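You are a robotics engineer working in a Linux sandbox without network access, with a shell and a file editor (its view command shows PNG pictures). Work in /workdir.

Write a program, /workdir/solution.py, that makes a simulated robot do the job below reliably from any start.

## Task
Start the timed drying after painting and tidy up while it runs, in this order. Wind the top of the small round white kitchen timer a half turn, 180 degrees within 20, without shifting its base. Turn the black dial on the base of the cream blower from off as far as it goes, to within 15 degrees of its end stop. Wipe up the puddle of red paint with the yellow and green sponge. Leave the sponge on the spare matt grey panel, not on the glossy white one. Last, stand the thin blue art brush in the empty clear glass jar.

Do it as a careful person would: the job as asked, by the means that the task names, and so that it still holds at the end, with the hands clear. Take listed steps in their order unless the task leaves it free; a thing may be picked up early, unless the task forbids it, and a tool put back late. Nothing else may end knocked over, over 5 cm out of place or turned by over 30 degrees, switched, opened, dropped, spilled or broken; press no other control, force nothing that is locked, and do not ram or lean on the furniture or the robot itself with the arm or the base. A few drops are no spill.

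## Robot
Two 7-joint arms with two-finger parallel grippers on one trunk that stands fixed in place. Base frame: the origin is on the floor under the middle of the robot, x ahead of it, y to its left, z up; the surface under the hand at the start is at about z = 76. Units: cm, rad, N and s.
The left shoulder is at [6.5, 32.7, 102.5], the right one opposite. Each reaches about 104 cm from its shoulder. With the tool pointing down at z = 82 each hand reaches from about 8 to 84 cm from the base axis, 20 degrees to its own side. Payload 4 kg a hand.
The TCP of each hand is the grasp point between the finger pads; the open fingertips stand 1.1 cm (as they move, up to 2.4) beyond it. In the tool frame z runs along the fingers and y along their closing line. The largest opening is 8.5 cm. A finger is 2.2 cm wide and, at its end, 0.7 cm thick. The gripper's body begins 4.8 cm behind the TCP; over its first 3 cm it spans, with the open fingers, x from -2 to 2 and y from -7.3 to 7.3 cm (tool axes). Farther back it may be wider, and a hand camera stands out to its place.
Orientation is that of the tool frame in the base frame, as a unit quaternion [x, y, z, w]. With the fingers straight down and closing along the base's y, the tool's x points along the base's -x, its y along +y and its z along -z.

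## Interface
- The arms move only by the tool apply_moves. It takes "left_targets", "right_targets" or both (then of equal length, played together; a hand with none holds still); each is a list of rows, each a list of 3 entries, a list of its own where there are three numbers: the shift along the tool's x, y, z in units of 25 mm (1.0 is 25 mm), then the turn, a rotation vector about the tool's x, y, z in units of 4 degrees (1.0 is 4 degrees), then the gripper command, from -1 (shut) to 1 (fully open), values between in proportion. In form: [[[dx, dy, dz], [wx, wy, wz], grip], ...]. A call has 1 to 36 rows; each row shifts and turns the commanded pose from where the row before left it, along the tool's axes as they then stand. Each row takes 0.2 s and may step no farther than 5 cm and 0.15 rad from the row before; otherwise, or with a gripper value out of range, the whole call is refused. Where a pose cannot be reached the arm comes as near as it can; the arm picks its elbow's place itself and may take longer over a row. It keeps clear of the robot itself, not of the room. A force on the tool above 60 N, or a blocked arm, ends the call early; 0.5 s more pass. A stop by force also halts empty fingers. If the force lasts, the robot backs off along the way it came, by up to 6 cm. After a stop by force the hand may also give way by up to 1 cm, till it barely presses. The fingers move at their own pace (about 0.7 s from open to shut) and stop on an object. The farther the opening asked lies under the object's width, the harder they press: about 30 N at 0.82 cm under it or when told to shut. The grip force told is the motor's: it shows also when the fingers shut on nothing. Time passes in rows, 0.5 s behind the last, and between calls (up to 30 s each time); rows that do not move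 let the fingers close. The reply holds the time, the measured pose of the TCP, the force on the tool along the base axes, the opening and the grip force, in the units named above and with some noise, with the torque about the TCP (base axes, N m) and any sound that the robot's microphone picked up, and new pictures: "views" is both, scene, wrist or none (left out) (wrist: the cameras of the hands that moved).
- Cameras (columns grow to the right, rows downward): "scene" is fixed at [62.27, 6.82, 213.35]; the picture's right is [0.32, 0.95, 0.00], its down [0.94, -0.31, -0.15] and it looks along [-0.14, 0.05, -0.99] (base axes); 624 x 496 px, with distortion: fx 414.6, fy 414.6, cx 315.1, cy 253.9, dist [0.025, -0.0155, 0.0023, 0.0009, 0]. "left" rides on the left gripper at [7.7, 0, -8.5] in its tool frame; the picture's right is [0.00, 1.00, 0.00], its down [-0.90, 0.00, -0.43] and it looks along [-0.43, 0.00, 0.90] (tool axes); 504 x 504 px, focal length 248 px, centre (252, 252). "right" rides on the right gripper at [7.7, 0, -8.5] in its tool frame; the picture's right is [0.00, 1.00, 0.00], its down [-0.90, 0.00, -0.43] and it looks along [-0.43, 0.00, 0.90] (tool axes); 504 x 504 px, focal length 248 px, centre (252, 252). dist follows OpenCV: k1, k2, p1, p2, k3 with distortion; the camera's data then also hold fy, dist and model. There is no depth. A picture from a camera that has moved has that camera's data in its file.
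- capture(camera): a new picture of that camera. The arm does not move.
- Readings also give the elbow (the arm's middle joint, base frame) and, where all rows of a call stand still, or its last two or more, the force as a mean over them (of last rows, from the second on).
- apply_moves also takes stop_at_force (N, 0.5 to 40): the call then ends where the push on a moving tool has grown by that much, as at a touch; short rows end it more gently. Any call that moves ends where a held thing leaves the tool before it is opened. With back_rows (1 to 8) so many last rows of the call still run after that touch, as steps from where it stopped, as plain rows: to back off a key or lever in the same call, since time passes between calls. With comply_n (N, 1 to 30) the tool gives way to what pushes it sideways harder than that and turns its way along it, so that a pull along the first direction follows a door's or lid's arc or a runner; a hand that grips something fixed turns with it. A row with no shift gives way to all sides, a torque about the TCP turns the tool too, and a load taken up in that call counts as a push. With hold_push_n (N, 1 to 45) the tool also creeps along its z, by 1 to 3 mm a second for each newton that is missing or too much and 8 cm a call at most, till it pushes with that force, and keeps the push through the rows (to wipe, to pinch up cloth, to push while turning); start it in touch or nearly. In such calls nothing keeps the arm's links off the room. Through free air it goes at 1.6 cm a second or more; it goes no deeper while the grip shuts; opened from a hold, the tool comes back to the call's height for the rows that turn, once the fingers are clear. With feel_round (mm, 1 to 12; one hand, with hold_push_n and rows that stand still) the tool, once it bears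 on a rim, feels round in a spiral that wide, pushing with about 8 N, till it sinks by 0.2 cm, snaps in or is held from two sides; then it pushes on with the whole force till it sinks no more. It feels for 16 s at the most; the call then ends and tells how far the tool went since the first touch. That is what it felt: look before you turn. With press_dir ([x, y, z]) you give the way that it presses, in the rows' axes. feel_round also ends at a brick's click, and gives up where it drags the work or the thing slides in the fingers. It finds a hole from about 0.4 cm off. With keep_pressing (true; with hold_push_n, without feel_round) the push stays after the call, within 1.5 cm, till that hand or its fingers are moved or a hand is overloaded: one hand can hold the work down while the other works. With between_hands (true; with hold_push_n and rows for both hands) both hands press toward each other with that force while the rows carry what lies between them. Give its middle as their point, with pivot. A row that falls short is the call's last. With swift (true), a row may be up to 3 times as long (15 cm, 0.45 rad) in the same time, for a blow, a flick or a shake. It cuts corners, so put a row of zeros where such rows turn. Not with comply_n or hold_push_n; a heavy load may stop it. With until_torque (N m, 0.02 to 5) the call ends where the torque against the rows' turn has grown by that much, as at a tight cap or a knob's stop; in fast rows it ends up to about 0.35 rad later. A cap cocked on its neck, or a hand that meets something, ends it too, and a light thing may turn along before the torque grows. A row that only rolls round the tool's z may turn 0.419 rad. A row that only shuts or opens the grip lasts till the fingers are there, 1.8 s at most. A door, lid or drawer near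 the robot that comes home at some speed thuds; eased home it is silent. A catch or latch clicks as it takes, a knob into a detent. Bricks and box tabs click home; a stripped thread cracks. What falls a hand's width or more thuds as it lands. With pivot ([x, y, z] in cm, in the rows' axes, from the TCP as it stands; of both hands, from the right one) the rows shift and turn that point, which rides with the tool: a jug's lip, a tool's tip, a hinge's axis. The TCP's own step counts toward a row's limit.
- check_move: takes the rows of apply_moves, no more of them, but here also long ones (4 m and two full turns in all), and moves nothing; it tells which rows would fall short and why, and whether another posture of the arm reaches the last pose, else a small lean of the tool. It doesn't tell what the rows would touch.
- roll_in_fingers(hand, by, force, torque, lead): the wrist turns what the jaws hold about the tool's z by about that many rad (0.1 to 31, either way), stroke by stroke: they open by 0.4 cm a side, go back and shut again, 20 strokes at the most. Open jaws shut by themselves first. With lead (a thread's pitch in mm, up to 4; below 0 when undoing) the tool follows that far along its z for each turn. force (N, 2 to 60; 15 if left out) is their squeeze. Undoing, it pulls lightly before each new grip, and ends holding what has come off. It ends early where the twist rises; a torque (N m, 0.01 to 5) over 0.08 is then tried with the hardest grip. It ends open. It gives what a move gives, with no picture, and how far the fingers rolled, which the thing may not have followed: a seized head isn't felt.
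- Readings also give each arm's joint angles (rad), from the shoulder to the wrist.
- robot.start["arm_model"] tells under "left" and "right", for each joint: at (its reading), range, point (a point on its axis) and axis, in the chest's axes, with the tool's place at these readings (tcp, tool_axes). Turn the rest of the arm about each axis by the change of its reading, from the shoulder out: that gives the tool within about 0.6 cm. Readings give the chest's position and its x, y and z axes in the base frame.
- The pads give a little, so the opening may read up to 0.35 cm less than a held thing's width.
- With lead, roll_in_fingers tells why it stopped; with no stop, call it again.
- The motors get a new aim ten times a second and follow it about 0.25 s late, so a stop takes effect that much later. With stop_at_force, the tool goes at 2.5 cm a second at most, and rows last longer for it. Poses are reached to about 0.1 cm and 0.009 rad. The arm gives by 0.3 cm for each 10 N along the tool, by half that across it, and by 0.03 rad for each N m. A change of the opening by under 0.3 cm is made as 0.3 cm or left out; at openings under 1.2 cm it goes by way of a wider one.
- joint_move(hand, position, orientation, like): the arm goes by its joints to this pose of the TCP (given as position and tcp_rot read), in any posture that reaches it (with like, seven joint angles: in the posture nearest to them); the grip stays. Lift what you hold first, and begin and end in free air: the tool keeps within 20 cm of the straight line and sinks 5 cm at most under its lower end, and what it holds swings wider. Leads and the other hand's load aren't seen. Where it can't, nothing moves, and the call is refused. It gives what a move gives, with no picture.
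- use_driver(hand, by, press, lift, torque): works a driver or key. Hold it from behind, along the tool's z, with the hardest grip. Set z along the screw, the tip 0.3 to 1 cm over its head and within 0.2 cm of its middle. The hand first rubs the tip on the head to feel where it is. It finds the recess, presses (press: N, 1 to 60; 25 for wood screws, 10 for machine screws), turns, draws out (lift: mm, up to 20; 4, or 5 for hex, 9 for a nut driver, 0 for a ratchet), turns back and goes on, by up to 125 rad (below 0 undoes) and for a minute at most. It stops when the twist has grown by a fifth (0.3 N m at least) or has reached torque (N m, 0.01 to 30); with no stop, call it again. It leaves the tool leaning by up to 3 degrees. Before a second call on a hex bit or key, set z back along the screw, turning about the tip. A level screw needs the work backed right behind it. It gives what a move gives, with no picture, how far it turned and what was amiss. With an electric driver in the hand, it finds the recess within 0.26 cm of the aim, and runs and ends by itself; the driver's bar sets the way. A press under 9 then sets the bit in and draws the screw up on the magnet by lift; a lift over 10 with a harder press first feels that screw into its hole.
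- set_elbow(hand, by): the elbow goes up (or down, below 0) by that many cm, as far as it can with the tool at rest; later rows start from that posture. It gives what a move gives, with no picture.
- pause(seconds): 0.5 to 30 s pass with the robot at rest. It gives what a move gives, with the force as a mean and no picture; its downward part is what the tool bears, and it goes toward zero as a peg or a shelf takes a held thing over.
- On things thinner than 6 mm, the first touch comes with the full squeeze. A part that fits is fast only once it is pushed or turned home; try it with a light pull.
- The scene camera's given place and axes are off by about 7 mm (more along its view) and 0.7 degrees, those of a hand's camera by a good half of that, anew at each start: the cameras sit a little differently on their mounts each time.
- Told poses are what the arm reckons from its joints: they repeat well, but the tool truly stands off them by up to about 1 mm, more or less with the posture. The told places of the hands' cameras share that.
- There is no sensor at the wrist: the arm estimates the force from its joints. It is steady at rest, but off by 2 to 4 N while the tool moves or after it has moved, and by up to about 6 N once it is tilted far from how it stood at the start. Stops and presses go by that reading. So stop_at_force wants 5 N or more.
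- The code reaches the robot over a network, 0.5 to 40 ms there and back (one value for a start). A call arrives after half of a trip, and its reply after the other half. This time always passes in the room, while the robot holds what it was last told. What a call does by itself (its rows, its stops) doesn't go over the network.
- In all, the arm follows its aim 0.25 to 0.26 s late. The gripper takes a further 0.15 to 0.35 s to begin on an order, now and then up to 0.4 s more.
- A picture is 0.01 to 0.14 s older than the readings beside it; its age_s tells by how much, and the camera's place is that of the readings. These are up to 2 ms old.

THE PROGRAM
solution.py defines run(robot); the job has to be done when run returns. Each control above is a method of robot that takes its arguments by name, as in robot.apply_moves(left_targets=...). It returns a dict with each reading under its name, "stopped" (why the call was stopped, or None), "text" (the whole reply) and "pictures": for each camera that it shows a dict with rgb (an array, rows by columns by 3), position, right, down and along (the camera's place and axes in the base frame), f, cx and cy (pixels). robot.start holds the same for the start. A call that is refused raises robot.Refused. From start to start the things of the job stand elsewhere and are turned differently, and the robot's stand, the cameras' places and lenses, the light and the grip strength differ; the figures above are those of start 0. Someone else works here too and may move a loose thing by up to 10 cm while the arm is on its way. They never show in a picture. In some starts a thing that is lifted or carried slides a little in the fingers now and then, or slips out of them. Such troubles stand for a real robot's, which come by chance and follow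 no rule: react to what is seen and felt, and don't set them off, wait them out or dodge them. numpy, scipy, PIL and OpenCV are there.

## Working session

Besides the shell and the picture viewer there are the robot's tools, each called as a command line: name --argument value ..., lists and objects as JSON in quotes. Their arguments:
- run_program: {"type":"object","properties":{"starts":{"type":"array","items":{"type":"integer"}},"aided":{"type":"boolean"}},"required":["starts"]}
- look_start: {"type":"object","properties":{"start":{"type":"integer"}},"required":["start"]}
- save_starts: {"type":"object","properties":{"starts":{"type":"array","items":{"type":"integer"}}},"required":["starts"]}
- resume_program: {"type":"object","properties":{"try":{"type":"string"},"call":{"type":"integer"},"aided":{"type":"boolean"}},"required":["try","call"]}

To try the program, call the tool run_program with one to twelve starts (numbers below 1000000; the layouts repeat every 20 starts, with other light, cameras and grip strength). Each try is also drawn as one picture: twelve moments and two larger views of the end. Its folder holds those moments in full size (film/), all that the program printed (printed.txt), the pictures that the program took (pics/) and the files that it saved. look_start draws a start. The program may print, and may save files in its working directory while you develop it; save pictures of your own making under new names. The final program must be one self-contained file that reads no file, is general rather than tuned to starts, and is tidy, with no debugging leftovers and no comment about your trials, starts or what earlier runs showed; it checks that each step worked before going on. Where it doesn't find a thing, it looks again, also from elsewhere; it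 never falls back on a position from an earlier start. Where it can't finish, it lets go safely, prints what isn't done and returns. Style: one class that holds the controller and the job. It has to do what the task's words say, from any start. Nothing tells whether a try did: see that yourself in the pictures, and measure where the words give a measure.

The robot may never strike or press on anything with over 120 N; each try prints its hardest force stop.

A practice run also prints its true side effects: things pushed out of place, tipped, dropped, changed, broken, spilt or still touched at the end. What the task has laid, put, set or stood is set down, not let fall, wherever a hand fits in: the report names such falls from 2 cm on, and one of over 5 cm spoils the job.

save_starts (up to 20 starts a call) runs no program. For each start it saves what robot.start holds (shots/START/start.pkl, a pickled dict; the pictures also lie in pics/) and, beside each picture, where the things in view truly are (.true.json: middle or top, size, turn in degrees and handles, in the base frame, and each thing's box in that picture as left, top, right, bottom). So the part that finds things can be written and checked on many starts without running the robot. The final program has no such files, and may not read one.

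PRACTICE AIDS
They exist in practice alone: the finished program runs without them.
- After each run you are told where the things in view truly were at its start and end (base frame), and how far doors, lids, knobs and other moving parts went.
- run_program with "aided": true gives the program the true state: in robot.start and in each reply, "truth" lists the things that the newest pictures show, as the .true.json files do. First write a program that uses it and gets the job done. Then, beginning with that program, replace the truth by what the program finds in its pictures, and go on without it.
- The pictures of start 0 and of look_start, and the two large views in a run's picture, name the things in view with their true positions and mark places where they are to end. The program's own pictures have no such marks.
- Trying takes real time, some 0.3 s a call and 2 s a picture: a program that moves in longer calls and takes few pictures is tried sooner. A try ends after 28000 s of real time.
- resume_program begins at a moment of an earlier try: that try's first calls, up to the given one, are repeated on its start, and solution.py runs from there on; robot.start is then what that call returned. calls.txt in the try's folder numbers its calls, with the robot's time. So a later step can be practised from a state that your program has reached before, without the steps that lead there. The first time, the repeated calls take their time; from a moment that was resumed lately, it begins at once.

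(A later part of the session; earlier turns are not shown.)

```bash
cd /workdir; cat src/a_head.py; cat src/c_see.py
```

```text
"""Wind the timer, turn the blower up, wipe the paint, put the sponge away, stand the brush in the jar.

Lengths are in cm and angles in degrees.  A tool pose is (position, heading, tilt): the hand
camera lies on the heading's side of the tool, and the fingers lean that way by the tilt.
"""
import cv2
import numpy as np
from scipy.spatial.transform import Rotation

HANDS = ("left", "right")
UP = np.array([0.0, 0.0, 1.0])
TABLE = 76.0
DECK_FRONT, DECK_TOP = 17.0, 90.0   # the robot's own deck, which the arms stand on
FULL_OPENING = 8.5
PAD_REACH = 2.4                     # shut fingertips beyond the TCP

TIMER_RADIUS, TIMER_HEIGHT = 3.1, 6.2
DIAL_RADIUS, DIAL_HEIGHT = 1.38, 6.0
DIAL_RANGE = 100.0                  # the pointer lies along the blower's front-to-back line halfway
HEAD_FACE = (2.1, 4.4, 11.7)        # of the blower's head: behind the dial, left of it, over the table
HEAD_RADIUS, HEAD_PITCH = 6.5, 11.5
SPONGE_SIZE, SPONGE_HEIGHT = (9.0, 6.0), 3.2
PANEL_SIZE, PANEL_HEIGHT = (18.0, 14.0), 0.8
JAR_RADIUS, JAR_HEIGHT = 3.75, 9.5
BRUSH_LENGTH, HANDLE_LENGTH, FERRULE_END = 22.5, 16.5, 19.5

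TRAVEL_HEIGHT = 19.0                # of the TCP over the table
STAND_OFF = 13.0                    # of the TCP from a grasp, for the first look
CARRY_GAP = 3.5                     # under the carried sponge
WINDING = 195.0                     # the base creeps a little, and the timer runs down during the job
DIAL_STROKE, DIAL_OPENING = 36.0, 4.4
BRUSH_GRIP = 14.0                   # from the handle's end
BRUSH_LEAN = 22.0
FOOT_OVER_JAR = (0.0, JAR_HEIGHT + 4.0)     # the brush's foot: out from the jar's axis, and over the table
FOOT_IN_MOUTH = (0.0, JAR_HEIGHT - 2.0)
FOOT_IN_JAR = (-1.8, 0.6)

# The score that a thing needs when it is sought all over the table.
SURE = {"timer": 0.72, "dial": 0.68, "puddle": 25.0, "sponge": 0.75, "panel": 0.72, "jar": 0.85, "brush": 0.7}


class Job:
    # ------------------------------------------------------------------ pictures

    def make_view(self, hand, picture):
        """A picture with its camera's place, its colours divided by the table's."""
        view = {"hand": hand, "position": np.array(picture["position"], float),
                "axes": np.array([picture["right"], picture["down"], picture["along"]], float),
                "focus": picture["f"], "centre": np.array([picture["cx"], picture["cy"]]) - 0.5,
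                "rgb": cv2.GaussianBlur(picture["rgb"].astype(np.float32) + 3, (0, 0), 0.6)}
        view["rgb"] /= self.table_colour(view)
        return view

    def table_colour(self, view):
        """The commonest bright colour on the table's plane, kept near that camera's last one."""
        patch, _ = self.rectify(view, [58, 0, TABLE], (36, 60), 0.5)
        colours = cv2.blur(patch, (3, 3))[cv2.erode(patch[..., 1], np.ones((3, 3))) > 60]
        if len(colours) < 50:
            return np.percentile(view["rgb"], 70, axis=(0, 1)).astype(np.float32)
        tints = np.log(colours[:, [0, 2]] / colours[:, [1]])
        tint = self.table_tint.get(view["hand"])
        if tint is None:
            counts, edges, _ = np.histogram2d(*tints.T, bins=50, range=[[-0.5, 0.5]] * 2)
            peak = np.unravel_index(cv2.blur(counts, (3, 3)).argmax(), counts.shape)
            tint = edges[list(peak)] + 0.01
        alike = np.linalg.norm(tints - tint, axis=1) < 0.06
        if alike.sum() < 50:
            return np.median(colours[:, 1]) * np.exp([tint[0], 0, tint[1]]).astype(np.float32)
        self.table_tint.setdefault(view["hand"], np.median(tints[alike], axis=0))
        return np.median(colours[alike], axis=0)

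    def project(self, view, points):
        local = (points - view["position"]) @ view["axes"].T - self.mount_error[view["hand"]]
        pixels = local[..., :2] / np.maximum(local[..., 2:], 1e-3) * view["focus"] + view["centre"]
        return np.clip(pixels, -1e4, 1e4).astype(np.float32)

    def rectify(self, view, middle, half, cell, axes=((1, 0, 0), (0, 1, 0))):
        """The view resampled on a plane (level unless axes are given), and each cell's place."""
        a, b = (np.arange(-round(h / cell), round(h / cell) + 1) * cell for h in np.broadcast_to(half, 2))
        points = np.array(middle) + a[:, None, None] * axes[0] + b[None, :, None] * axes[1]
        return cv2.remap(view["rgb"], self.project(view, points), None, cv2.INTER_LINEAR), points

    def calibrate(self, hand, views):
        """Find how the camera sits on its mount from the outline of the open fingertips.

        Returns how clearly both fingers stood out.
        """
        light = np.log(np.max([view["rgb"][..., 1] for view in views], axis=0).clip(0.1, 0.9))
        gap = self.opening(hand) / 2
        corners = np.array([[-1.1, gap, -1.6], [-1.1, gap, 1.0], [1.05, gap, 1.0],
                            [1.05, gap + 0.7, 1.0], [1.05, gap + 0.7, 0.5]])
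        edges = np.stack([corners[:-1], corners[1:]], axis=1)
        turn, shift = self.mounts[hand]
        edges = np.concatenate([edges, edges[:, ::-1] * [1, -1, 1]]) @ turn.T + shift
        along = np.diff(edges[..., :2] / edges[..., 2:], axis=1)
        outward = along[..., ::-1] * [1, -1] / np.linalg.norm(along, axis=2, keepdims=True)
        outward = np.repeat(outward, 8, axis=1).reshape(-1, 2)
        points = (edges[:, :1] + np.linspace(0.15, 0.85, 8)[:, None] * np.diff(edges, axis=1)).reshape(-1, 3)
        error = np.zeros(3)
        for step, count, blur in ((0.12, 13, 2.0), (0.04, 5, 1.0), (0.01, 5, 0.8)):
            errors = error + step * np.mgrid[(slice(-count, count + 1),) * 3].reshape(3, -1).T
            moved = points - errors[:, None]
            pixels = moved[..., :2] / moved[..., 2:] * views[0]["focus"] + views[0]["centre"]
            soft = cv2.GaussianBlur(light, (0, 0), blur)
            outer, inner = (cv2.remap(soft, np.float32(pixels + reach * outward), None, cv2.INTER_LINEAR)
                            for reach in (blur, -blur))
            contrast = (outer - inner).reshape(len(errors), 2, -1).mean(axis=2).clip(0).prod(axis=1)
            error = errors[contrast.argmax()]
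        self.mount_error[hand] = error
        return np.sqrt(contrast.max())

    @staticmethod
    def ramp(values, zero, one):
        return np.clip((values - zero) / (one - zero), 0, 1)

    def colours(self, patch):
        """How much each cell looks like each material, from 0 to 1."""
        red, green, blue = np.moveaxis(patch + 0.02, -1, 0)
        warm, cool, ramp = np.log(red / green), np.log(blue / green), self.ramp
        pale = ramp(warm - cool, 0.05, 0.15) * ramp(warm - cool, 0.42, 0.32) * ramp(green, 0.42, 0.55)
        return {"light": green,
                "table": ramp(np.hypot(warm, cool), 0.12, 0.06) * ramp(green, 0.45, 0.6),
                "pale": pale,
                "grey": pale * ramp(green, 1.3, 1.15) * ramp(green, 0.6, 0.75),
                "dark": ramp(green, 0.56, 0.4),
                "green": ramp(warm, 0.0, -0.2) * ramp(cool, -0.12, -0.3),
                "red": ramp(warm, 0.3, 0.6) * ramp(cool, -0.12, -0.04) * ramp(red, 0.35, 0.5),
                "blue": ramp(cool, 0.05, 0.22) * ramp(warm, -0.45, -0.3) * ramp(cool + warm, 0.01, 0.11),
                "brown": ramp(warm - cool, 0.25, 0.7)}

    def match(self, view, middle, half, evidence, outline, turns=(0,)):
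        """Fit a shape to the evidence on a level plane, coarsely and then finely.

        The outline is a radius or a rectangle's size.  Returns its place, heading and score.
        """
        size = np.max(outline) * (2 if np.isscalar(outline) else 1)
        for cell in (size / 24, size / 70):
            border = max(0.2 * size, 1.3)
            reach = 0.62 * size + border
            patch, points = self.rectify(view, middle, np.add(half, reach), cell)
            field, found = np.float32(evidence(self.colours(patch)) * (patch[..., 1] > 0)), []
            count = int(reach / cell)
            a, b = np.mgrid[-count:count + 1, -count:count + 1] * cell
            for turn in turns:
                if np.isscalar(outline):
                    beyond = np.hypot(a, b) - outline
                else:
                    x, y, _ = self.direction(turn)
                    beyond = np.maximum(abs(a * x + b * y) - outline[0] / 2, abs(b * x - a * y) - outline[1] / 2)
                inside = self.ramp(beyond, cell, -cell)
                around = self.ramp(beyond, border + cell, border - cell) - inside
                scores = cv2.filter2D(field, -1, (inside / inside.sum() - around / around.sum()) / 2)
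                scores = scores[count:-count, count:-count]
                found.append((scores.max(), turn, scores))
            score, heading, scores = max(found, key=lambda entry: entry[0])
            places = points[count:-count, count:-count]
            middle = places[np.unravel_index(scores.argmax(), scores.shape)]
            half = 2.5 * cell
            turns = heading + np.arange(-7.5, 8, 1.5) if len(turns) > 1 else turns
        weights = np.maximum(scores - score + 0.02, 0)
        return {"place": np.tensordot(weights, places, 2) / weights.sum(), "heading": heading, "score": score}

    def see_timer(self, view, near, half):
        return self.match(view, self.level(near, TIMER_HEIGHT - 0.8), half,
                          lambda seen: 2 * seen["pale"] - 1, TIMER_RADIUS - 0.1)

    def see_dial(self, view, near, half):
        """A dark disc on the pale base; its heading is that of the white pointer.

        Between the fingers the base lies in shade, and the step in brightness round the disc tells it.
        """
        middle, headings = self.level(near, DIAL_HEIGHT - 0.7), np.arange(0, 360, 2)
        ways = np.array([self.direction(heading) for heading in headings])

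        def light(points):
            return cv2.remap(view["rgb"], self.project(view, points), None, cv2.INTER_LINEAR).mean(axis=2) + 0.02

        if np.max(half) > 2:
            found = self.match(view, middle, half, lambda seen: seen["dark"] - seen["pale"], DIAL_RADIUS + 0.05)
        else:
            places = self.rectify(view, middle, half, 0.06)[1].reshape(-1, 3)
            inner, outer = (light(places[:, None] + (DIAL_RADIUS + out) * ways[::3]) for out in (-0.12, 0.2))
            scores = (np.log(outer / inner) / 0.25).clip(-1, 1).mean(axis=1)
            found = {"place": places[scores > scores.max() - 0.05].mean(axis=0), "score": scores.max()}
        spokes = light(found["place"] + 0.7 * UP + np.linspace(0.45, 1.1, 8)[:, None] * ways[:, None]).mean(axis=1)
        return {**found, "heading": headings[sum(np.roll(spokes, k) for k in range(-3, 4)).argmax()]}

    def see_sponge(self, view, near, half):
        return self.match(view, self.level(near, SPONGE_HEIGHT - 0.3), half,
                          lambda seen: 2 * seen["green"] - 1, SPONGE_SIZE, range(0, 180, 12))

    def see_panel(self, view, near, half):
        return self.match(view, self.level(near, PANEL_HEIGHT), half,
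                          lambda seen: 2 * seen["grey"] - 1, PANEL_SIZE, range(0, 180, 12))

    def see_jar(self, view, near, half):
        """The glass shows by thin dark lines and by edges: its rim and, seen from aslant, its two sides."""
        cell, count, margin = 0.15, 34, 60
        patch, points = self.rectify(view, self.level(near, JAR_HEIGHT - 0.6), np.add(half, margin * cell), cell)
        light = np.log(patch[..., 1] + 0.05)
        lines = self.ramp(cv2.morphologyEx(light, cv2.MORPH_BLACKHAT, np.ones((9, 9))), 0.08, 0.35)
        x, y = np.gradient(light)
        edges = cv2.blur(np.dstack([x * x - y * y, 2 * x * y]), (3, 3))
        edges /= np.linalg.norm(edges, axis=2, keepdims=True) + 4e-4

        x, y = np.mgrid[-count:count + 1, -count:count + 1] * cell
        off, twice = abs(np.hypot(x, y) - JAR_RADIUS + 0.15), 2 * np.arctan2(y, x)
        ring, beside = self.ramp(off, 0.25, 0.05), (off > 0.55) & (off < 1.3)
        rims = cv2.filter2D(lines, -1, ring / ring.sum() - 1.5 * beside / beside.sum())
        for part, wave in enumerate((np.cos(twice), np.sin(twice))):
            rims += cv2.filter2D(edges[..., part], -1, wave * (off < 0.3) / (off < 0.3).sum())
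        rims, places = rims[margin:-margin, margin:-margin].ravel(), points[margin:-margin, margin:-margin]
        best = np.argsort(rims)[-3000:]
        places, camera = places.reshape(-1, 3)[best], view["position"]
        across = np.cross(places - camera, UP)
        across /= np.linalg.norm(across, axis=1, keepdims=True) + 1e-6
        twice = 2 * np.arctan2(across[:, 1], across[:, 0])

        def upright(field, out):
            line = (places + out * across)[:, None] - np.linspace(0.5, 6, 12)[:, None] * UP - camera
            cells = (camera + line * (places[0, 2] - camera[2]) / line[..., 2:] - points[0, 0]) / cell
            return cv2.remap(field, np.float32(cells[..., 1::-1]), None, cv2.INTER_LINEAR).mean(axis=1)

        dark = [upright(lines, side * (JAR_RADIUS - 0.3)) - upright(lines, side * (JAR_RADIUS + 0.9))
                - upright(lines, side * 1.5) for side in (1, -1)]
        edged = [(upright(edges, side * (JAR_RADIUS - 0.1)).T * [np.cos(twice), np.sin(twice)]).sum(axis=0)
                 for side in (1, -1)]
        scores = 0.6 * rims[best] + 0.3 * (np.minimum(*dark).clip(0) + np.minimum(*edged).clip(0))
        return {"place": places[scores.argmax()], "score": scores.max()}

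    def see_brush(self, view, near, half, axes=None, foot=None):
        """The brush's foot and the way to its tip.

        It lies on the table, or is held in the plane of two axes with its tip along the first
        and its foot near the given one.
        """
        cell, lying = 0.12, axes is None
        if lying:
            near, axes = self.level(near, 0.5), np.eye(3)[:2]
        patch, points = self.rectify(view, near, np.add(half, BRUSH_LENGTH / 2), cell, axes)
        blue = self.colours(cv2.blur(patch, (2, 2), anchor=(0, 0)))["blue"]
        _, labels, stats, _ = cv2.connectedComponentsWithStats(np.uint8(blue > 0.4))
        found = []
        for label in np.flatnonzero(stats[1:, cv2.CC_STAT_AREA] * cell ** 2 > 1.5) + 1:
            cells = points[labels == label]
            middle = cells.mean(axis=0)
            variances, ways = np.linalg.eigh(np.cov(cells.T))
            if variances[2] > 1.5 ** 2 and variances[1] < 0.5 ** 2:
                found += [self.fit_brush(view, middle, way, np.cross(way, np.cross(*axes)), foot)
                          for way in (ways[:, 2], -ways[:, 2]) if lying or way @ axes[0] > 0.5]
        return max(found, key=lambda brush: brush["score"], default=None)

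    def fit_brush(self, view, middle, way, across, foot):
        """Slide the brush's colours along a line: blue handle, bare ferrule, brown bristles."""
        cell = 0.1
        patch, points = self.rectify(view, middle, (24, 0.3), cell, (way, across))
        seen = self.colours(patch)
        blue, brown = seen["blue"].max(axis=1), seen["brown"].max(axis=1)
        at = np.arange(-2, BRUSH_LENGTH + 1, cell)
        handle, bristles = (at > 0) & (at < HANDLE_LENGTH), (at > FERRULE_END) & (at < BRUSH_LENGTH)
        ferrule = (at > HANDLE_LENGTH) & (at < FERRULE_END)
        scores = np.correlate(blue, np.where(handle, 1, -1) / handle.sum())
        feet = points[:len(scores), 3] - at[0] * way
        if foot is None:
            scores += np.correlate(brown, (bristles * 0.5 - ferrule * 0.25) / bristles.sum())
        else:
            scores -= 0.015 * abs((feet - foot) @ way)
        foot = feet[scores.argmax()]
        return {"place": foot + way * BRUSH_LENGTH / 2, "foot": foot, "way": way, "score": scores.max(),
                "heading": np.degrees(np.arctan2(way[1], way[0]))}

    def see_puddle(self, view, near, half):
        """The largest patch of wet red paint on the table, as its outline; a glare may lie in it."""
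        cell = 0.2
        patch, points = self.rectify(view, self.level(near, 0), half, cell)
        seen = self.colours(patch)
        red = cv2.morphologyEx(np.uint8(seen["red"] > 0.4), cv2.MORPH_CLOSE, np.ones((5, 5)))
        found = []
        for contour in cv2.findContours(red, cv2.RETR_EXTERNAL, cv2.CHAIN_APPROX_SIMPLE)[0]:
            hull = cv2.convexHull(contour)
            area = cv2.contourArea(hull) * cell ** 2
            if area > 4:
                inside = cv2.fillConvexPoly(np.zeros_like(red), hull, 1)
                around = cv2.dilate(inside, np.ones((17, 17))) > cv2.dilate(inside, np.ones((7, 7)))
                if seen["table"][around].mean() > 0.55:
                    outline = points[hull[:, 0, 1], hull[:, 0, 0]]
                    found.append({"place": points[inside > 0].mean(axis=0), "outline": outline, "score": area})
        return max(found, key=lambda puddle: puddle["score"], default=None)
```

```bash
cd /workdir; cat src/d_job.py | head -330
```

```text
    # ------------------------------------------------------------------ finding

    def look(self, hand):
        return self.make_view(hand, self.robot.capture(camera=hand)["pictures"][hand])

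    def spot(self, name, view, near=None, half=None):
        """Seek a thing in a view, round a place or all over the table, and remember where it is.

        Less evidence will do for a thing that is just where it is expected.
        """
        middle, reach = (near, half) if half else ((70 if name == "dial" else 52, 0), (32, 80))
        found = getattr(self, "see_" + name)(view, middle, reach)
        if not found:
            return None
        doubt = 0 if not half else 0.45 if self.apart(found["place"], near) < 2 else 0.2
        if found["score"] < SURE[name] * (1 - doubt):
            return None
        self.known[name] = found
        return found

    def viewpoints(self, hand):
        """Poses to look from; the first five cover the table between them, the near edge included."""
        side = 1 if hand == "left" else -1
        return [(np.array([x, side * y, TABLE + z], float), side * heading, tilt)
                for x, y, z, heading, tilt in ((42, 36, 36, 0, 0), (64, 22, 30, -10, 50), (58, 12, 34, 0, 32),
                                               (40, 10, 30, 0, 0), (25, 22, 32, -90, 0), (25, 46, 32, -90, 0),
                                               (38, 54, 34, 0, 0), (38, 24, 26, -60, 10), (66, 4, 26, -15, 35))]

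    def survey(self):
        """Bring both arms into a known posture, calibrate their cameras and look the table over."""
        for hand in HANDS:
            position, axes = self.pose(hand)
            way = axes.T @ (self.viewpoints(hand)[0][0] - position)
            count = int(np.linalg.norm(way) / 4) + 1
            self.grip[hand] = 1.0
            self.play(hand, [(way / count, np.zeros(3))] * count)
        for hand in HANDS:
            self.swing(hand, *self.viewpoints(hand)[0])
        views = []
        for hand in reversed(HANDS):
            own = []
            for pose in self.viewpoints(hand)[4::-1]:
                self.travel(hand, *pose)
                own.append(self.look(hand))
            spare = self.viewpoints(hand)[5:]
            while self.calibrate(hand, own) < 0.18 and spare:
                self.travel(hand, *spare.pop())
                own.append(self.look(hand))
            self.go_home(hand)
            views += own
        for name in SURE:
            found = [self.spot(name, view) for view in views]
            if any(found):
                self.known[name] = max(filter(None, found), key=lambda thing: thing["score"])
        for name in SURE:
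            self.seek(name)

    def seek(self, name):
        """If a thing's place isn't known, the empty hands look for it from one viewpoint after another."""
        for poses in (slice(0, 1), slice(1, None)):
            for hand in HANDS:
                if name not in self.known and hand not in self.taken_from:
                    for pose in self.viewpoints(hand)[poses]:
                        self.travel(hand, *pose)
                        if self.spot(name, self.look(hand)):
                            break
                    self.go_home(hand)

    def find(self, name):
        self.seek(name)
        self.check(name in self.known, f"the {name} can't be found")
        return self.known[name]

    def look_down(self, hand, name):
        """Look at a thing from above, and forget its place if it isn't about there any more."""
        place = self.find(name)["place"]
        self.travel(hand, self.level(place, 28), 0, 4)
        view = self.look(hand)
        if not self.spot(name, view, place, 12):
            del self.known[name]
        return view

    def close_in(self, name, plan, tolerance):
        """Put open fingers round a thing, looking at every stage, since it may be moved meanwhile.

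        The plan gives the hand, the grasp pose and the opening for a thing as seen.
        """
        for _ in range(6):
            thing = self.find(name)
            hand, (position, heading, tilt), opening = plan(thing)
            back = -self.tool_axes(heading, tilt)[:, 2]
            self.go_home(self.other(hand))
            self.travel(hand, position + STAND_OFF * back, heading, tilt)
            self.fingers(hand, opening)
            for distance, leeway, half in ((4.5, 2.5, 14), (0, 1.5, 4), (0, tolerance, 2)):
                seen = self.spot(name, self.look(hand), thing["place"], half)
                if not seen or self.apart(seen["place"], thing["place"]) > leeway:
                    break
                _, (position, new_heading, _), _ = plan(seen, (hand, heading, tilt))
                if abs(new_heading - heading) > 12:
                    break
                thing, heading = seen, self.unwound(hand, position, new_heading)
                if distance or leeway == tolerance:
                    arrived = self.move(hand, (position + distance * back, heading, tilt), step=2.5)
                else:
                    arrived = (self.move(hand, (position + 4.5 * back, heading, tilt), rest=0)
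                               and not self.feel_down(hand, position))
                if not arrived:
                    break
            else:
                return hand
            self.move(hand, position + STAND_OFF * back, step=2.5)
            if not seen:
                self.lift(hand, 14)
                if not self.spot(name, self.look(hand), thing["place"], 25):
                    del self.known[name]
        raise RuntimeError(f"the fingers can't get round the {name}")

    # ------------------------------------------------------------------ timer and dial

    def plan_turn(self, name, position, hands, stroke, tilts, opening):
        """The hand, first heading and tilt that best sweep a stroke about the upright through a place."""
        options = []
        for hand in hands:
            for tilt in tilts:
                for swerve in (0, 10, -10, 20, -20):
                    middle = self.bearing(hand, position) + swerve
                    first = middle + stroke / 2
                    above = self.level(position - STAND_OFF * self.tool_axes(first, tilt)[:, 2], TRAVEL_HEIGHT)
                    ease = min(self.ease(hand, place, heading, tilt, opening, name) for place, heading in
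                               ((above, first), (position, first), (position, middle), (position, first - stroke)))
                    options.append((ease, hand, first, tilt))
                    if ease == 1:
                        return options[-1][1:]
        ease, *stance = max(options)
        self.check(ease > 0, f"the {name} is out of reach")
        return stance

    def plan_timer(self, timer, stance=None):
        position = self.level(timer["place"], TIMER_HEIGHT)
        hands = HANDS if position[1] > 0 else HANDS[::-1]
        hand, heading, tilt = stance or self.plan_turn("timer", position, hands, WINDING / 3,
                                                       (0, 12, 22, 30, 38), FULL_OPENING)
        return hand, (position, heading, tilt), FULL_OPENING

    def wind_timer(self):
        """Wind clockwise in strokes, bearing down so that the table holds the loose base."""
        hand = self.close_in("timer", self.plan_timer, 0.6)
        position, heading, tilt = self.at[hand]
        pressed = position - 0.2 * self.direction(self.bearing(hand, position))
        while self.wound < WINDING - 6:
            stroke = min(WINDING / 3 + 1, WINDING - self.wound)
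            self.check(self.move(hand, (position, heading, tilt)), "the hand met something at the timer")
            idle = self.force(hand)[2]
            self.fingers(hand, 0)
            self.check(abs(self.opening(hand) - 2 * TIMER_RADIUS) < 0.5, "the timer isn't in the fingers")
            for depth in (1.3, 1.6, 1.9):
                self.move(hand, pressed - depth * UP, step=0.5, pressing=True)
                if self.force(hand)[2] - idle > 11:
                    break
            self.check(self.force(hand)[2] - idle > 6, "the timer's base isn't held down")
            whole = self.move(hand, (pressed - depth * UP, heading - stroke, tilt), pressing=True)
            self.wound += heading - self.at[hand][1]
            self.move(hand, position, step=0.7, pressing=True, rest=0)
            self.fingers(hand, FULL_OPENING)
            self.check(whole, "the hand met something while winding")
        self.move(hand, position + 4 * UP, position - STAND_OFF * self.pose(hand)[1][:, 2])
        seen = self.spot("timer", self.look(hand), position, 5)
        self.check(seen and self.apart(seen["place"], position) < 1.5, "the timer's base did not stay put")

    def plan_dial(self, dial, stance=None):
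        """From the front and low, for the blower's head hangs close over the dial."""
        position = self.level(dial["place"], DIAL_HEIGHT + 0.4)
        if not stance:
            back = (dial["heading"] if self.dial_off is None else self.dial_off) - DIAL_RANGE / 2
            behind, left, height = HEAD_FACE
            face = self.level(position + behind * self.direction(back) + left * self.direction(back + 90), height)
            self.blower_head = face, self.tool_axes(back, HEAD_PITCH)[:, 0]
            stance = self.plan_turn("dial", position, HANDS, DIAL_STROKE, range(48, 70, 4), DIAL_OPENING)
        return stance[0], (position, *stance[1:]), DIAL_OPENING

    def dialled(self):
        return self.wrap(self.dial_off - self.known["dial"]["heading"])

    def turn_dial(self):
        """Turn clockwise in strokes until the pointer goes no farther."""
        hand = self.close_in("dial", self.plan_dial, 0.6)
        position, heading, tilt = self.at[hand]
        if self.dial_off is None:
            self.dial_off = self.known["dial"]["heading"]
        try:
            for _ in range(6):
                before = self.dialled()
                stroke = np.clip(DIAL_RANGE + 6 - before, 12, DIAL_STROKE)
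                self.fingers(hand, 0)
                self.check(abs(self.opening(hand) - 2 * DIAL_RADIUS) < 0.6, "the dial isn't in the fingers")
                self.move(hand, (position, heading - stroke, tilt), turn=5, pressing=True)
                self.fingers(hand, DIAL_OPENING)
                self.move(hand, (position, heading, tilt))
                self.check(self.spot("dial", self.look(hand), position, 1.5), "the dial went out of sight")
                if self.dialled() > DIAL_RANGE * (0.85 if self.dialled() - before < stroke / 2 else 1.14):
                    break
            else:
                raise RuntimeError("the dial did not come to its stop")
        finally:
            self.fingers(hand, DIAL_OPENING)
            self.move(hand, position - STAND_OFF * self.pose(hand)[1][:, 2], step=3)
        self.go_home(hand)

    # ------------------------------------------------------------------ sponge

    def plan_sponge(self, sponge, stance=None):
        """From above, across its width."""
        position = self.level(sponge["place"], SPONGE_HEIGHT + self.ground(sponge["place"]))
        if stance:
            hand, heading, tilt = stance
            return hand, (position, heading + self.wrap(sponge["heading"] - heading, 180), tilt), FULL_OPENING
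        hand = "left" if self.find("panel")["place"][1] > 0 else "right"
        headings = self.wrap(sponge["heading"] + np.array([0, 180]))
        heading = max(headings, key=lambda h: self.ease(hand, position, h, 0, FULL_OPENING) - abs(h) / 1000)
        return hand, (position, heading, 0), FULL_OPENING

    def on_panel(self, point, margin):
        panel = self.find("panel")
        way = [self.direction(panel["heading"] + turn) @ (point - panel["place"]) for turn in (0, 90)]
        return bool(np.all(np.abs(way) < np.array(PANEL_SIZE) / 2 - margin))

    def ground(self, point):
        return PANEL_HEIGHT * self.on_panel(point, 0)

    def take_sponge(self):
        """The hand that holds the sponge, after picking it up if need be."""
        if not self.taken_from:
            hand = self.close_in("sponge", self.plan_sponge, 0.8)
            self.taken_from[hand] = self.at[hand]
            self.fingers(hand, SPONGE_SIZE[1] - 2.2)
            self.lift(hand, CARRY_GAP)
            self.check_sponge(hand)
        return next(iter(self.taken_from))

    def check_sponge(self, hand):
        """The sponge's green top has to show between the pads.  Returns the view."""
        view = self.look(hand)
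        position, axes = self.pose(hand)
        patch, _ = self.rectify(view, position + 2 * axes[:, 0], (1.5, 1.0), 0.2, axes.T[:2])
        self.check(self.colours(patch)["green"].mean() > 0.5 and self.state[hand + "_grasp_force"] > 1.5,
                   "the sponge isn't in the fingers")
        return view

    def sponge_room(self, position, heading):
        """How far the hand and the sponge in it stay from whatever stands tall."""
        return min(self.clearance(position, heading, 0, SPONGE_SIZE[1]),
                   self.gap(position - 1.6 * UP + np.outer([-2.3, 2.3], self.direction(heading)), 3.7))

    def carry_sponge(self, hand, place, heading):
        """Take the sponge over a place: just above the table, unless the way there is too tight."""
        start, old_heading, _ = self.at[hand]
        goal = self.level(place, SPONGE_HEIGHT + CARRY_GAP)
        heading = self.unwound(hand, goal, heading)
        way = np.linspace(np.r_[start[:2], goal[2], old_heading], np.r_[goal, heading], 15)
        rooms = [self.sponge_room(point[:3], point[3]) for point in way]
        if min(rooms) < min(rooms[0] - 0.2, rooms[-1] - 0.2, 1.2):
            high = SPONGE_HEIGHT + JAR_HEIGHT + 2
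            self.move(hand, self.level(start, high), (self.level(goal, high), heading, 0), rest=0)
        self.travel(hand, goal, heading, 0, height=SPONGE_HEIGHT + CARRY_GAP)
        return self.check_sponge(hand)

    def plan_peering(self, hand, place):
        """A place short of the given one, and the heading, from which the camera sees it past the sponge."""
        start, old_heading, _ = self.at[hand]
        options = []
        for heading in range(-120, 121, 10):
            short = self.level(place - 7.5 * self.direction(heading), SPONGE_HEIGHT + CARRY_GAP)
            ease = min(self.posture(hand, short, heading, 0)[1] / 0.1, self.sponge_room(short, heading) / 2, 1)
            options.append((self.apart(short, start) / 20 + abs(heading - old_heading) / 400 - ease * 3, short, heading))
        return min(options, key=lambda option: option[0])[1:]

    def obstacles(self, view, puddle):
        """The places round the puddle where something other than the sponge lies on the table."""
        patch, points = self.rectify(view, puddle["place"], 13, 0.25)
        seen = self.colours(patch)
        paint = cv2.fillConvexPoly(np.zeros(patch.shape[:2], np.uint8),
                                   np.int32((puddle["outline"] - points[0, 0])[:, 1::-1] / 0.25), 1)
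        sponge = cv2.dilate(np.uint8(seen["green"] > 0.8), np.ones((17, 17)))
        taken = (seen["table"] < 0.3) & (cv2.dilate(paint, np.ones((7, 7))) == 0) & (sponge == 0)
        return points[cv2.erode(np.uint8(taken), np.ones((2, 2))) > 0]

    def plan_wipe(self, hand, outline, obstacles):
        """The heading and the turning points of a to-and-fro wipe that covers the paint and meets the least."""
        length, width = SPONGE_SIZE
        options = []
        for heading in range(-120, 121, 10):
            axes = np.array([self.direction(heading), self.direction(heading + 90)])
            low, high = (outline @ axes.T).min(axis=0), (outline @ axes.T).max(axis=0)
            middle = (low + high) / 2
            for overrun in (3.0, 2.0, 1.0):
                swing = np.maximum((high - low - SPONGE_SIZE) / 2 + [0.8, overrun], [0.3, 2.0])
                swept = np.all(np.abs(obstacles @ axes.T - middle) < swing + [length / 2 + 0.5, width / 2 + 0.5], 1)
                corners = [self.level((middle + swing * signs) @ axes, SPONGE_HEIGHT)
                           for signs in ((-1, -1), (-1, 1), (1, 1), (1, -1))]
                room = min(self.sponge_room(corner, heading) for corner in corners)
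                cost = swept.sum() / 8 + 6 * max(0, 1.5 - room) - overrun + swing[0] + abs(heading) / 90
                options.append((cost, heading, corners))
        return min(options, key=lambda option: option[0])[1:]

    def wipe_puddle(self):
        puddle = self.find("puddle")
        hand = self.plan_sponge(self.find("sponge"))[0]
        self.travel(hand, self.level(puddle["place"], 24) - [3, 0, 0], 0, 8)
        view = self.look(hand)
        puddle = self.spot("puddle", view, puddle["place"], 12) or puddle
        if "jar" in self.known:
            self.spot("jar", view, self.known["jar"]["place"], 12)
        obstacles, paint = self.obstacles(view, puddle), puddle["outline"]
        hand = self.take_sponge()
        for _ in range(4):
            heading, (a, b, c, d) = self.plan_wipe(hand, paint, obstacles)
            self.carry_sponge(hand, a, heading)
            idle = self.force(hand)[2]
            self.move(hand, a + 0.5 * UP, step=1.5, rest=0)
            for depth in (0.35, 0.55, 0.75):
                self.move(hand, a - depth * UP, step=0.4, pressing=True, rest=2)
                if self.force(hand)[2] - idle > 5:
                    break
            path = [corner - depth * UP for corner in (b, c, d, a, b, d, c, a)]
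            self.check(self.move(hand, *path, step=1.8, pressing=True), "the wipe was cut short")
            self.lift(hand, CARRY_GAP + depth)
            view = self.carry_sponge(hand, *self.plan_peering(hand, puddle["place"]))
            paint = self.paint_left(view, puddle)
            if len(paint) == 0:
```

```bash
cd /workdir; cat src/d_job.py | tail -n +331
```

```text
                return
        raise RuntimeError("some paint is still on the table")

    def paint_left(self, view, puddle):
        """The places where red still shows on the table, in and round the puddle's outline."""
        patch, points = self.rectify(view, puddle["place"], 10, 0.2)
        near = cv2.fillConvexPoly(np.zeros(patch.shape[:2], np.uint8),
                                  np.int32((puddle["outline"] - points[0, 0])[:, 1::-1] / 0.2), 1)
        red = np.uint8(self.colours(patch)["red"] > 0.1) & cv2.dilate(near, np.ones((15, 15)))
        return points[cv2.erode(red, np.ones((2, 2))) > 0]

    def put_sponge_away(self):
        hand = self.take_sponge()
        for _ in range(4):
            panel = self.find("panel")
            view = self.carry_sponge(hand, *self.plan_peering(hand, panel["place"]))
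            seen = self.spot("panel", view, panel["place"], 12)
            if not seen:
                self.lift(hand, 14)
                seen = self.spot("panel", self.check_sponge(hand), panel["place"], 20)
            if not seen:
                del self.known["panel"]
            elif self.apart(seen["place"], panel["place"]) < 2:
                break
        else:
            raise RuntimeError("the panel can't be made out")
        heading, outward = self.at[hand][1], self.direction(self.bearing(hand, seen["place"]))
        places = [self.level(seen["place"] + shift * outward, SPONGE_HEIGHT + PANEL_HEIGHT - 0.2) for shift in range(3)]
        place = max(places, key=lambda each: min(self.posture(hand, each, heading, 0)[1], 0.08))
        self.carry_sponge(hand, place, heading)
        self.feel_down(hand, place)
        self.fingers(hand, FULL_OPENING)
        del self.taken_from[hand], self.known["sponge"]
        self.lift(hand, 16)
        view = self.look(hand)
        self.spot("panel", view, seen["place"], 14)
        self.spot("sponge", view, place, 14)
        self.check(self.on_panel(self.find("sponge")["place"], 3.5), "the sponge isn't on the panel")
        self.go_home(hand)

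    # ------------------------------------------------------------------ brush

    def plan_brush(self, brush, stance=None):
        """By the thick of the handle, the camera over the bristles, leaning only to clear the jar."""
        def grasp(tilt):
            reach = PAD_REACH - 0.05
            place = brush["foot"] + (BRUSH_GRIP - reach * np.sin(np.radians(tilt))) * brush["way"]
            return self.level(place, 0.1 + reach * np.cos(np.radians(tilt)) + abs(np.sin(np.radians(tilt))))

        if stance:
            hand, heading, tilt = stance
            return hand, (grasp(tilt), heading + self.wrap(brush["heading"] - heading), tilt), 3.5
        hands = HANDS if brush["place"][1] > -5 else HANDS[::-1]
        options = []
        for hand in hands:
            for tilt in (0, 8, 16, 24, -12):
                ease = self.ease(hand, grasp(tilt), brush["heading"], tilt, 3.5)
                options.append((min(ease, 0.2), hand == hands[0], ease - abs(tilt) / 60, hand, tilt))
        *_, hand, tilt = max(options)
        return hand, (grasp(tilt), brush["heading"], tilt), 3.5

    def brush_pose(self, held, jar, heading, out, height):
        """The tool pose that sets the held brush's foot this far out from the jar's axis and this high."""
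        foot, way = held
        tilt = min(90 - BRUSH_LEAN + np.degrees(np.arctan2(way[2], way[0])), 88)
        place = self.level(jar["place"] + out * self.direction(heading), height)
        return place - self.tool_axes(heading, tilt) @ foot, heading, tilt

    def plan_standing(self, hand, held, jar):
        """The side from which the hand comes to the jar, and the pose from which the other hand watches it."""
        watcher, sides = self.other(hand), range(-180, 180, 15)
        posts = [(self.level(jar["place"] + 19 * self.direction(side), 30), side, -28) for side in sides]
        wrists = [self.hand_balls(*post, FULL_OPENING)[0][:, 0].min() for post in posts]
        posts = [(min(self.ease(watcher, *post, FULL_OPENING), (wrist - DECK_FRONT + 4) / 10), post)
                 for post, wrist in zip(posts, wrists)]
        options = []
        for heading in sides:
            poses = [self.brush_pose(held, jar, heading, *foot) for foot in (FOOT_OVER_JAR, FOOT_IN_JAR)]
            poses.append((poses[1][0] - 10 * self.tool_axes(*poses[1][1:])[:, 2], *poses[1][1:]))
            joints, rooms = zip(*(self.posture(hand, *pose) for pose in poses))
            room = min(*rooms, 0.5, *(self.clearance(*pose, 4.0, "jar") / 5 for pose in poses))
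            room -= abs(self.unwound(hand, jar["place"], heading) - self.at[hand][1]) / 2000
            for ease, post in posts:
                ahead, across, _ = self.direction(post[1] - heading)
                ease = min(ease, (self.arms_apart(hand, joints[0], post) - 12) / 6)
                if room > -0.1 and ease > 0 and abs(across) > 0.55:
                    behind_jar = jar["place"] - 12 * self.direction(post[1])
                    sight = abs(across) + ahead / 3 + self.ramp(behind_jar[0], DECK_FRONT, DECK_FRONT + 8) / 2
                    repeats = sum((heading == tried[0]) + (post[1] == tried[1]) for tried in self.sides_tried)
                    options.append((room + ease / 5 + sight / 10 - repeats / 8, heading, post))
        self.check(options, "the jar is out of reach")
        _, heading, post = max(options, key=lambda option: option[0])
        self.sides_tried.append((heading, post[1]))
        return self.unwound(hand, jar["place"], heading), post

    def arms_apart(self, hand, joints, post):
        """How far an arm and its brush stay from the other hand on that one's way to a pose."""
        tcp, _, points, _ = self.forward(hand, joints)
        corners = [points[1], points[3], points[5], tcp, tcp - BRUSH_GRIP * UP]
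        arm = np.concatenate([np.linspace(a, b, 8) for a, b in zip(corners, corners[1:])])
        way = np.linspace(self.at[self.other(hand)][0], post[0], 8)
        middles = np.concatenate([self.hand_balls(*post, FULL_OPENING)[0], way, way + 25 * UP])
        return np.linalg.norm(middles[:, None] - arm, axis=2).min()

    def watch(self, hand, held):
        """The jar, and the brush's foot and way in the tool's axes, as the other hand sees them."""
        view = self.look(self.other(hand))
        position, axes = self.pose(hand)
        brush, held = self.see_brush(view, position, 9, axes.T[::2], position + axes @ held[0]), None
        if (brush and brush["score"] > 0.5 * SURE["brush"]
                and np.linalg.norm(np.cross(brush["foot"] - position, brush["way"])) < PAD_REACH + 0.8):
            held = axes.T @ (brush["foot"] - position), axes.T @ brush["way"]
        return self.spot("jar", view, self.known["jar"]["place"], 13), held

    def check_brush(self, hand):
        self.check(0.3 < self.opening(hand) < 1.4, "the brush isn't in the fingers")

    def carry_brush(self, hand, position, heading, tilt):
        """Go high over the table; in a wide turn the hand is upright, which keeps the wrist off the trunk."""
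        height = FOOT_OVER_JAR[1] + BRUSH_GRIP
        start, old_heading, _ = self.at[hand]
        if abs(self.unwound(hand, position, heading) - old_heading) > 45:
            self.travel(hand, self.level(start, max(height, start[2] - TABLE)), old_heading, 0)
            self.travel(hand, self.level(position, height), heading, 0)
        self.travel(hand, position, heading, tilt, height)

    def take_brush(self):
        hand = self.close_in("brush", self.plan_brush, 0.7)
        self.taken_from[hand] = self.at[hand]
        position, axes = self.pose(hand)
        brush = self.known.pop("brush")
        self.fingers(hand, 0)
        self.check_brush(hand)
        self.lift(hand, 4)
        self.check_brush(hand)
        return hand, (axes.T @ (brush["foot"] - position) * [1, 0, 1], axes.T @ brush["way"] * [1, 0, 1])

    def aim_brush(self, hand, held):
        """Hold the brush's foot over the jar's mouth.  Returns the hand's heading and how the brush lies in it."""
        watcher, post = self.other(hand), None
        for _ in range(6):
            jar = self.known["jar"]
            if not post:
                self.go_home(watcher)
                heading, post = self.plan_standing(hand, held, jar)
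            pose = self.brush_pose(held, jar, heading, *FOOT_OVER_JAR)
            self.carry_brush(hand, *pose)
            self.check_brush(hand)
            self.travel(watcher, *post)
            seen, now_held = self.watch(hand, held)
            self.check_brush(hand)
            held = now_held or held
            if not (seen and now_held) or self.apart(seen["place"], jar["place"]) > 4:
                post = None
            elif np.linalg.norm(self.brush_pose(held, seen, heading, *FOOT_OVER_JAR)[0] - pose[0]) < 2.5:
                return heading, held
        raise RuntimeError("the brush can't be lined up with the jar")

    def lower_brush(self, hand, held, heading):
        """Lower the brush's foot to the jar's bottom; False if it misses the mouth or the jar is gone."""
        def foot():
            position, axes = self.pose(hand)
            return position + axes @ held[0]

        jar = self.known["jar"]
        self.move(hand, *(self.brush_pose(held, jar, heading, *at) for at in (FOOT_OVER_JAR, FOOT_IN_MOUTH)),
                  step=2, stop_at_force=8)
        self.check_brush(hand)
        seen, held = self.watch(hand, held)
        if not (seen and held and self.apart(foot(), seen["place"]) < JAR_RADIUS - 1):
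            return False
        bottom = self.brush_pose(held, seen, heading, *FOOT_IN_JAR)
        self.check(self.clearance(*bottom, 1.0) > 0, "the brush is held too short to reach the jar's bottom")
        self.move(hand, (bottom[0] + 2 * UP, *bottom[1:]), step=2, rest=0, stop_at_force=8)
        self.feel_down(hand, bottom[0])
        self.check_brush(hand)
        self.spot("jar", self.look(self.other(hand)), seen["place"], 13)
        return self.apart(self.known["jar"]["place"], seen["place"]) < 2 and foot()[2] < TABLE + 3.5

    def guide_brush(self, hand, held):
        for _ in range(3):
            heading, held = self.aim_brush(hand, held)
            if self.lower_brush(hand, held, heading):
                return
            over = self.brush_pose(held, self.known["jar"], heading, *FOOT_OVER_JAR)[0]
            self.lift(hand, over[2] - self.pose(hand)[0][2])
        raise RuntimeError("the brush doesn't go into the jar")

    def stand_brush(self):
        hand = "left" if self.find("jar")["place"][1] > -5 else "right"
        self.go_home(self.other(hand))
        self.look_down(hand, "jar")
        self.find("jar")
        hand, held = self.take_brush()
        try:
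            self.guide_brush(hand, held)
        except RuntimeError:
            slid_in = self.opening(hand) < 0.3 and self.apart(self.pose(hand)[0], self.known["jar"]["place"]) < 7
            if not slid_in:
                raise
        self.fingers(hand, 4.0)
        del self.taken_from[hand]
        position, axes = self.pose(hand)
        self.move(hand, position - 10 * axes[:, 2], step=2)
        self.check(all(self.blue_in_mouth(self.look(each)) for each in HANDS), "the brush doesn't stand in the jar")

    def blue_in_mouth(self, view):
        """Whether the brush's handle crosses the jar's mouth in this view."""
        patch, points = self.rectify(view, self.known["jar"]["place"], JAR_RADIUS + 0.5, 0.1)
        inside = np.linalg.norm(points - self.known["jar"]["place"], axis=2) < JAR_RADIUS + 0.5
        return self.colours(patch)["blue"][inside].sum() * 0.1 ** 2 > 0.5

    # ------------------------------------------------------------------ the whole job

    def let_go(self):
        """Set down what a hand still holds where it was picked up, and clear both hands."""
        for hand in list(self.at):
            if hand not in self.taken_from:
                if self.opening(hand) < FULL_OPENING - 0.3:
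                    self.fingers(hand, min(FULL_OPENING, self.opening(hand) + 2.5))
                self.lift(hand, max(0, TABLE + TRAVEL_HEIGHT - self.pose(hand)[0][2]))
                self.go_home(hand)
        for hand, (position, heading, tilt) in list(self.taken_from.items()):
            if self.opening(hand) > 0.3 and self.state[hand + "_grasp_force"] > 1.5:
                self.lift(hand, max(0, TABLE + JAR_HEIGHT + BRUSH_GRIP + 4 - self.pose(hand)[0][2]))
                self.carry_brush(hand, position + 4 * UP, heading, tilt)
                self.feel_down(hand, position)
                self.fingers(hand, min(FULL_OPENING, 2 * self.opening(hand) + 2))
            del self.taken_from[hand]
            self.lift(hand, 12)
            self.go_home(hand)

    def attempt(self, step, name, tries):
        """Try a step; after a mishap, clear the hands and seek its thing anew."""
        for _ in range(tries):
            try:
                step()
                return True
            except (RuntimeError, self.robot.Refused) as trouble:
                print(f"{step.__name__}: {trouble}")
            try:
                self.let_go()
            except (RuntimeError, self.robot.Refused) as trouble:
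                print(f"letting go: {trouble}")
                return False
            self.known.pop(name, None)
        return False

    def run(self):
        steps = [("look the table over", self.survey, None, 2),
                 ("wind the timer", self.wind_timer, "timer", 3),
                 ("turn the blower's dial", self.turn_dial, "dial", 3),
                 ("wipe up the paint", self.wipe_puddle, "sponge", 6),
                 ("leave the sponge on the grey panel", self.put_sponge_away, "sponge", 6),
                 ("stand the brush in the jar", self.stand_brush, "brush", 7)]
        for number, (_, *step) in enumerate(steps):
            if not self.attempt(*step):
                print("Not done: " + "; ".join(text for text, *_ in steps[number:]))
                return
        print("All done.")


def run(robot):
    Job(robot).run()
```

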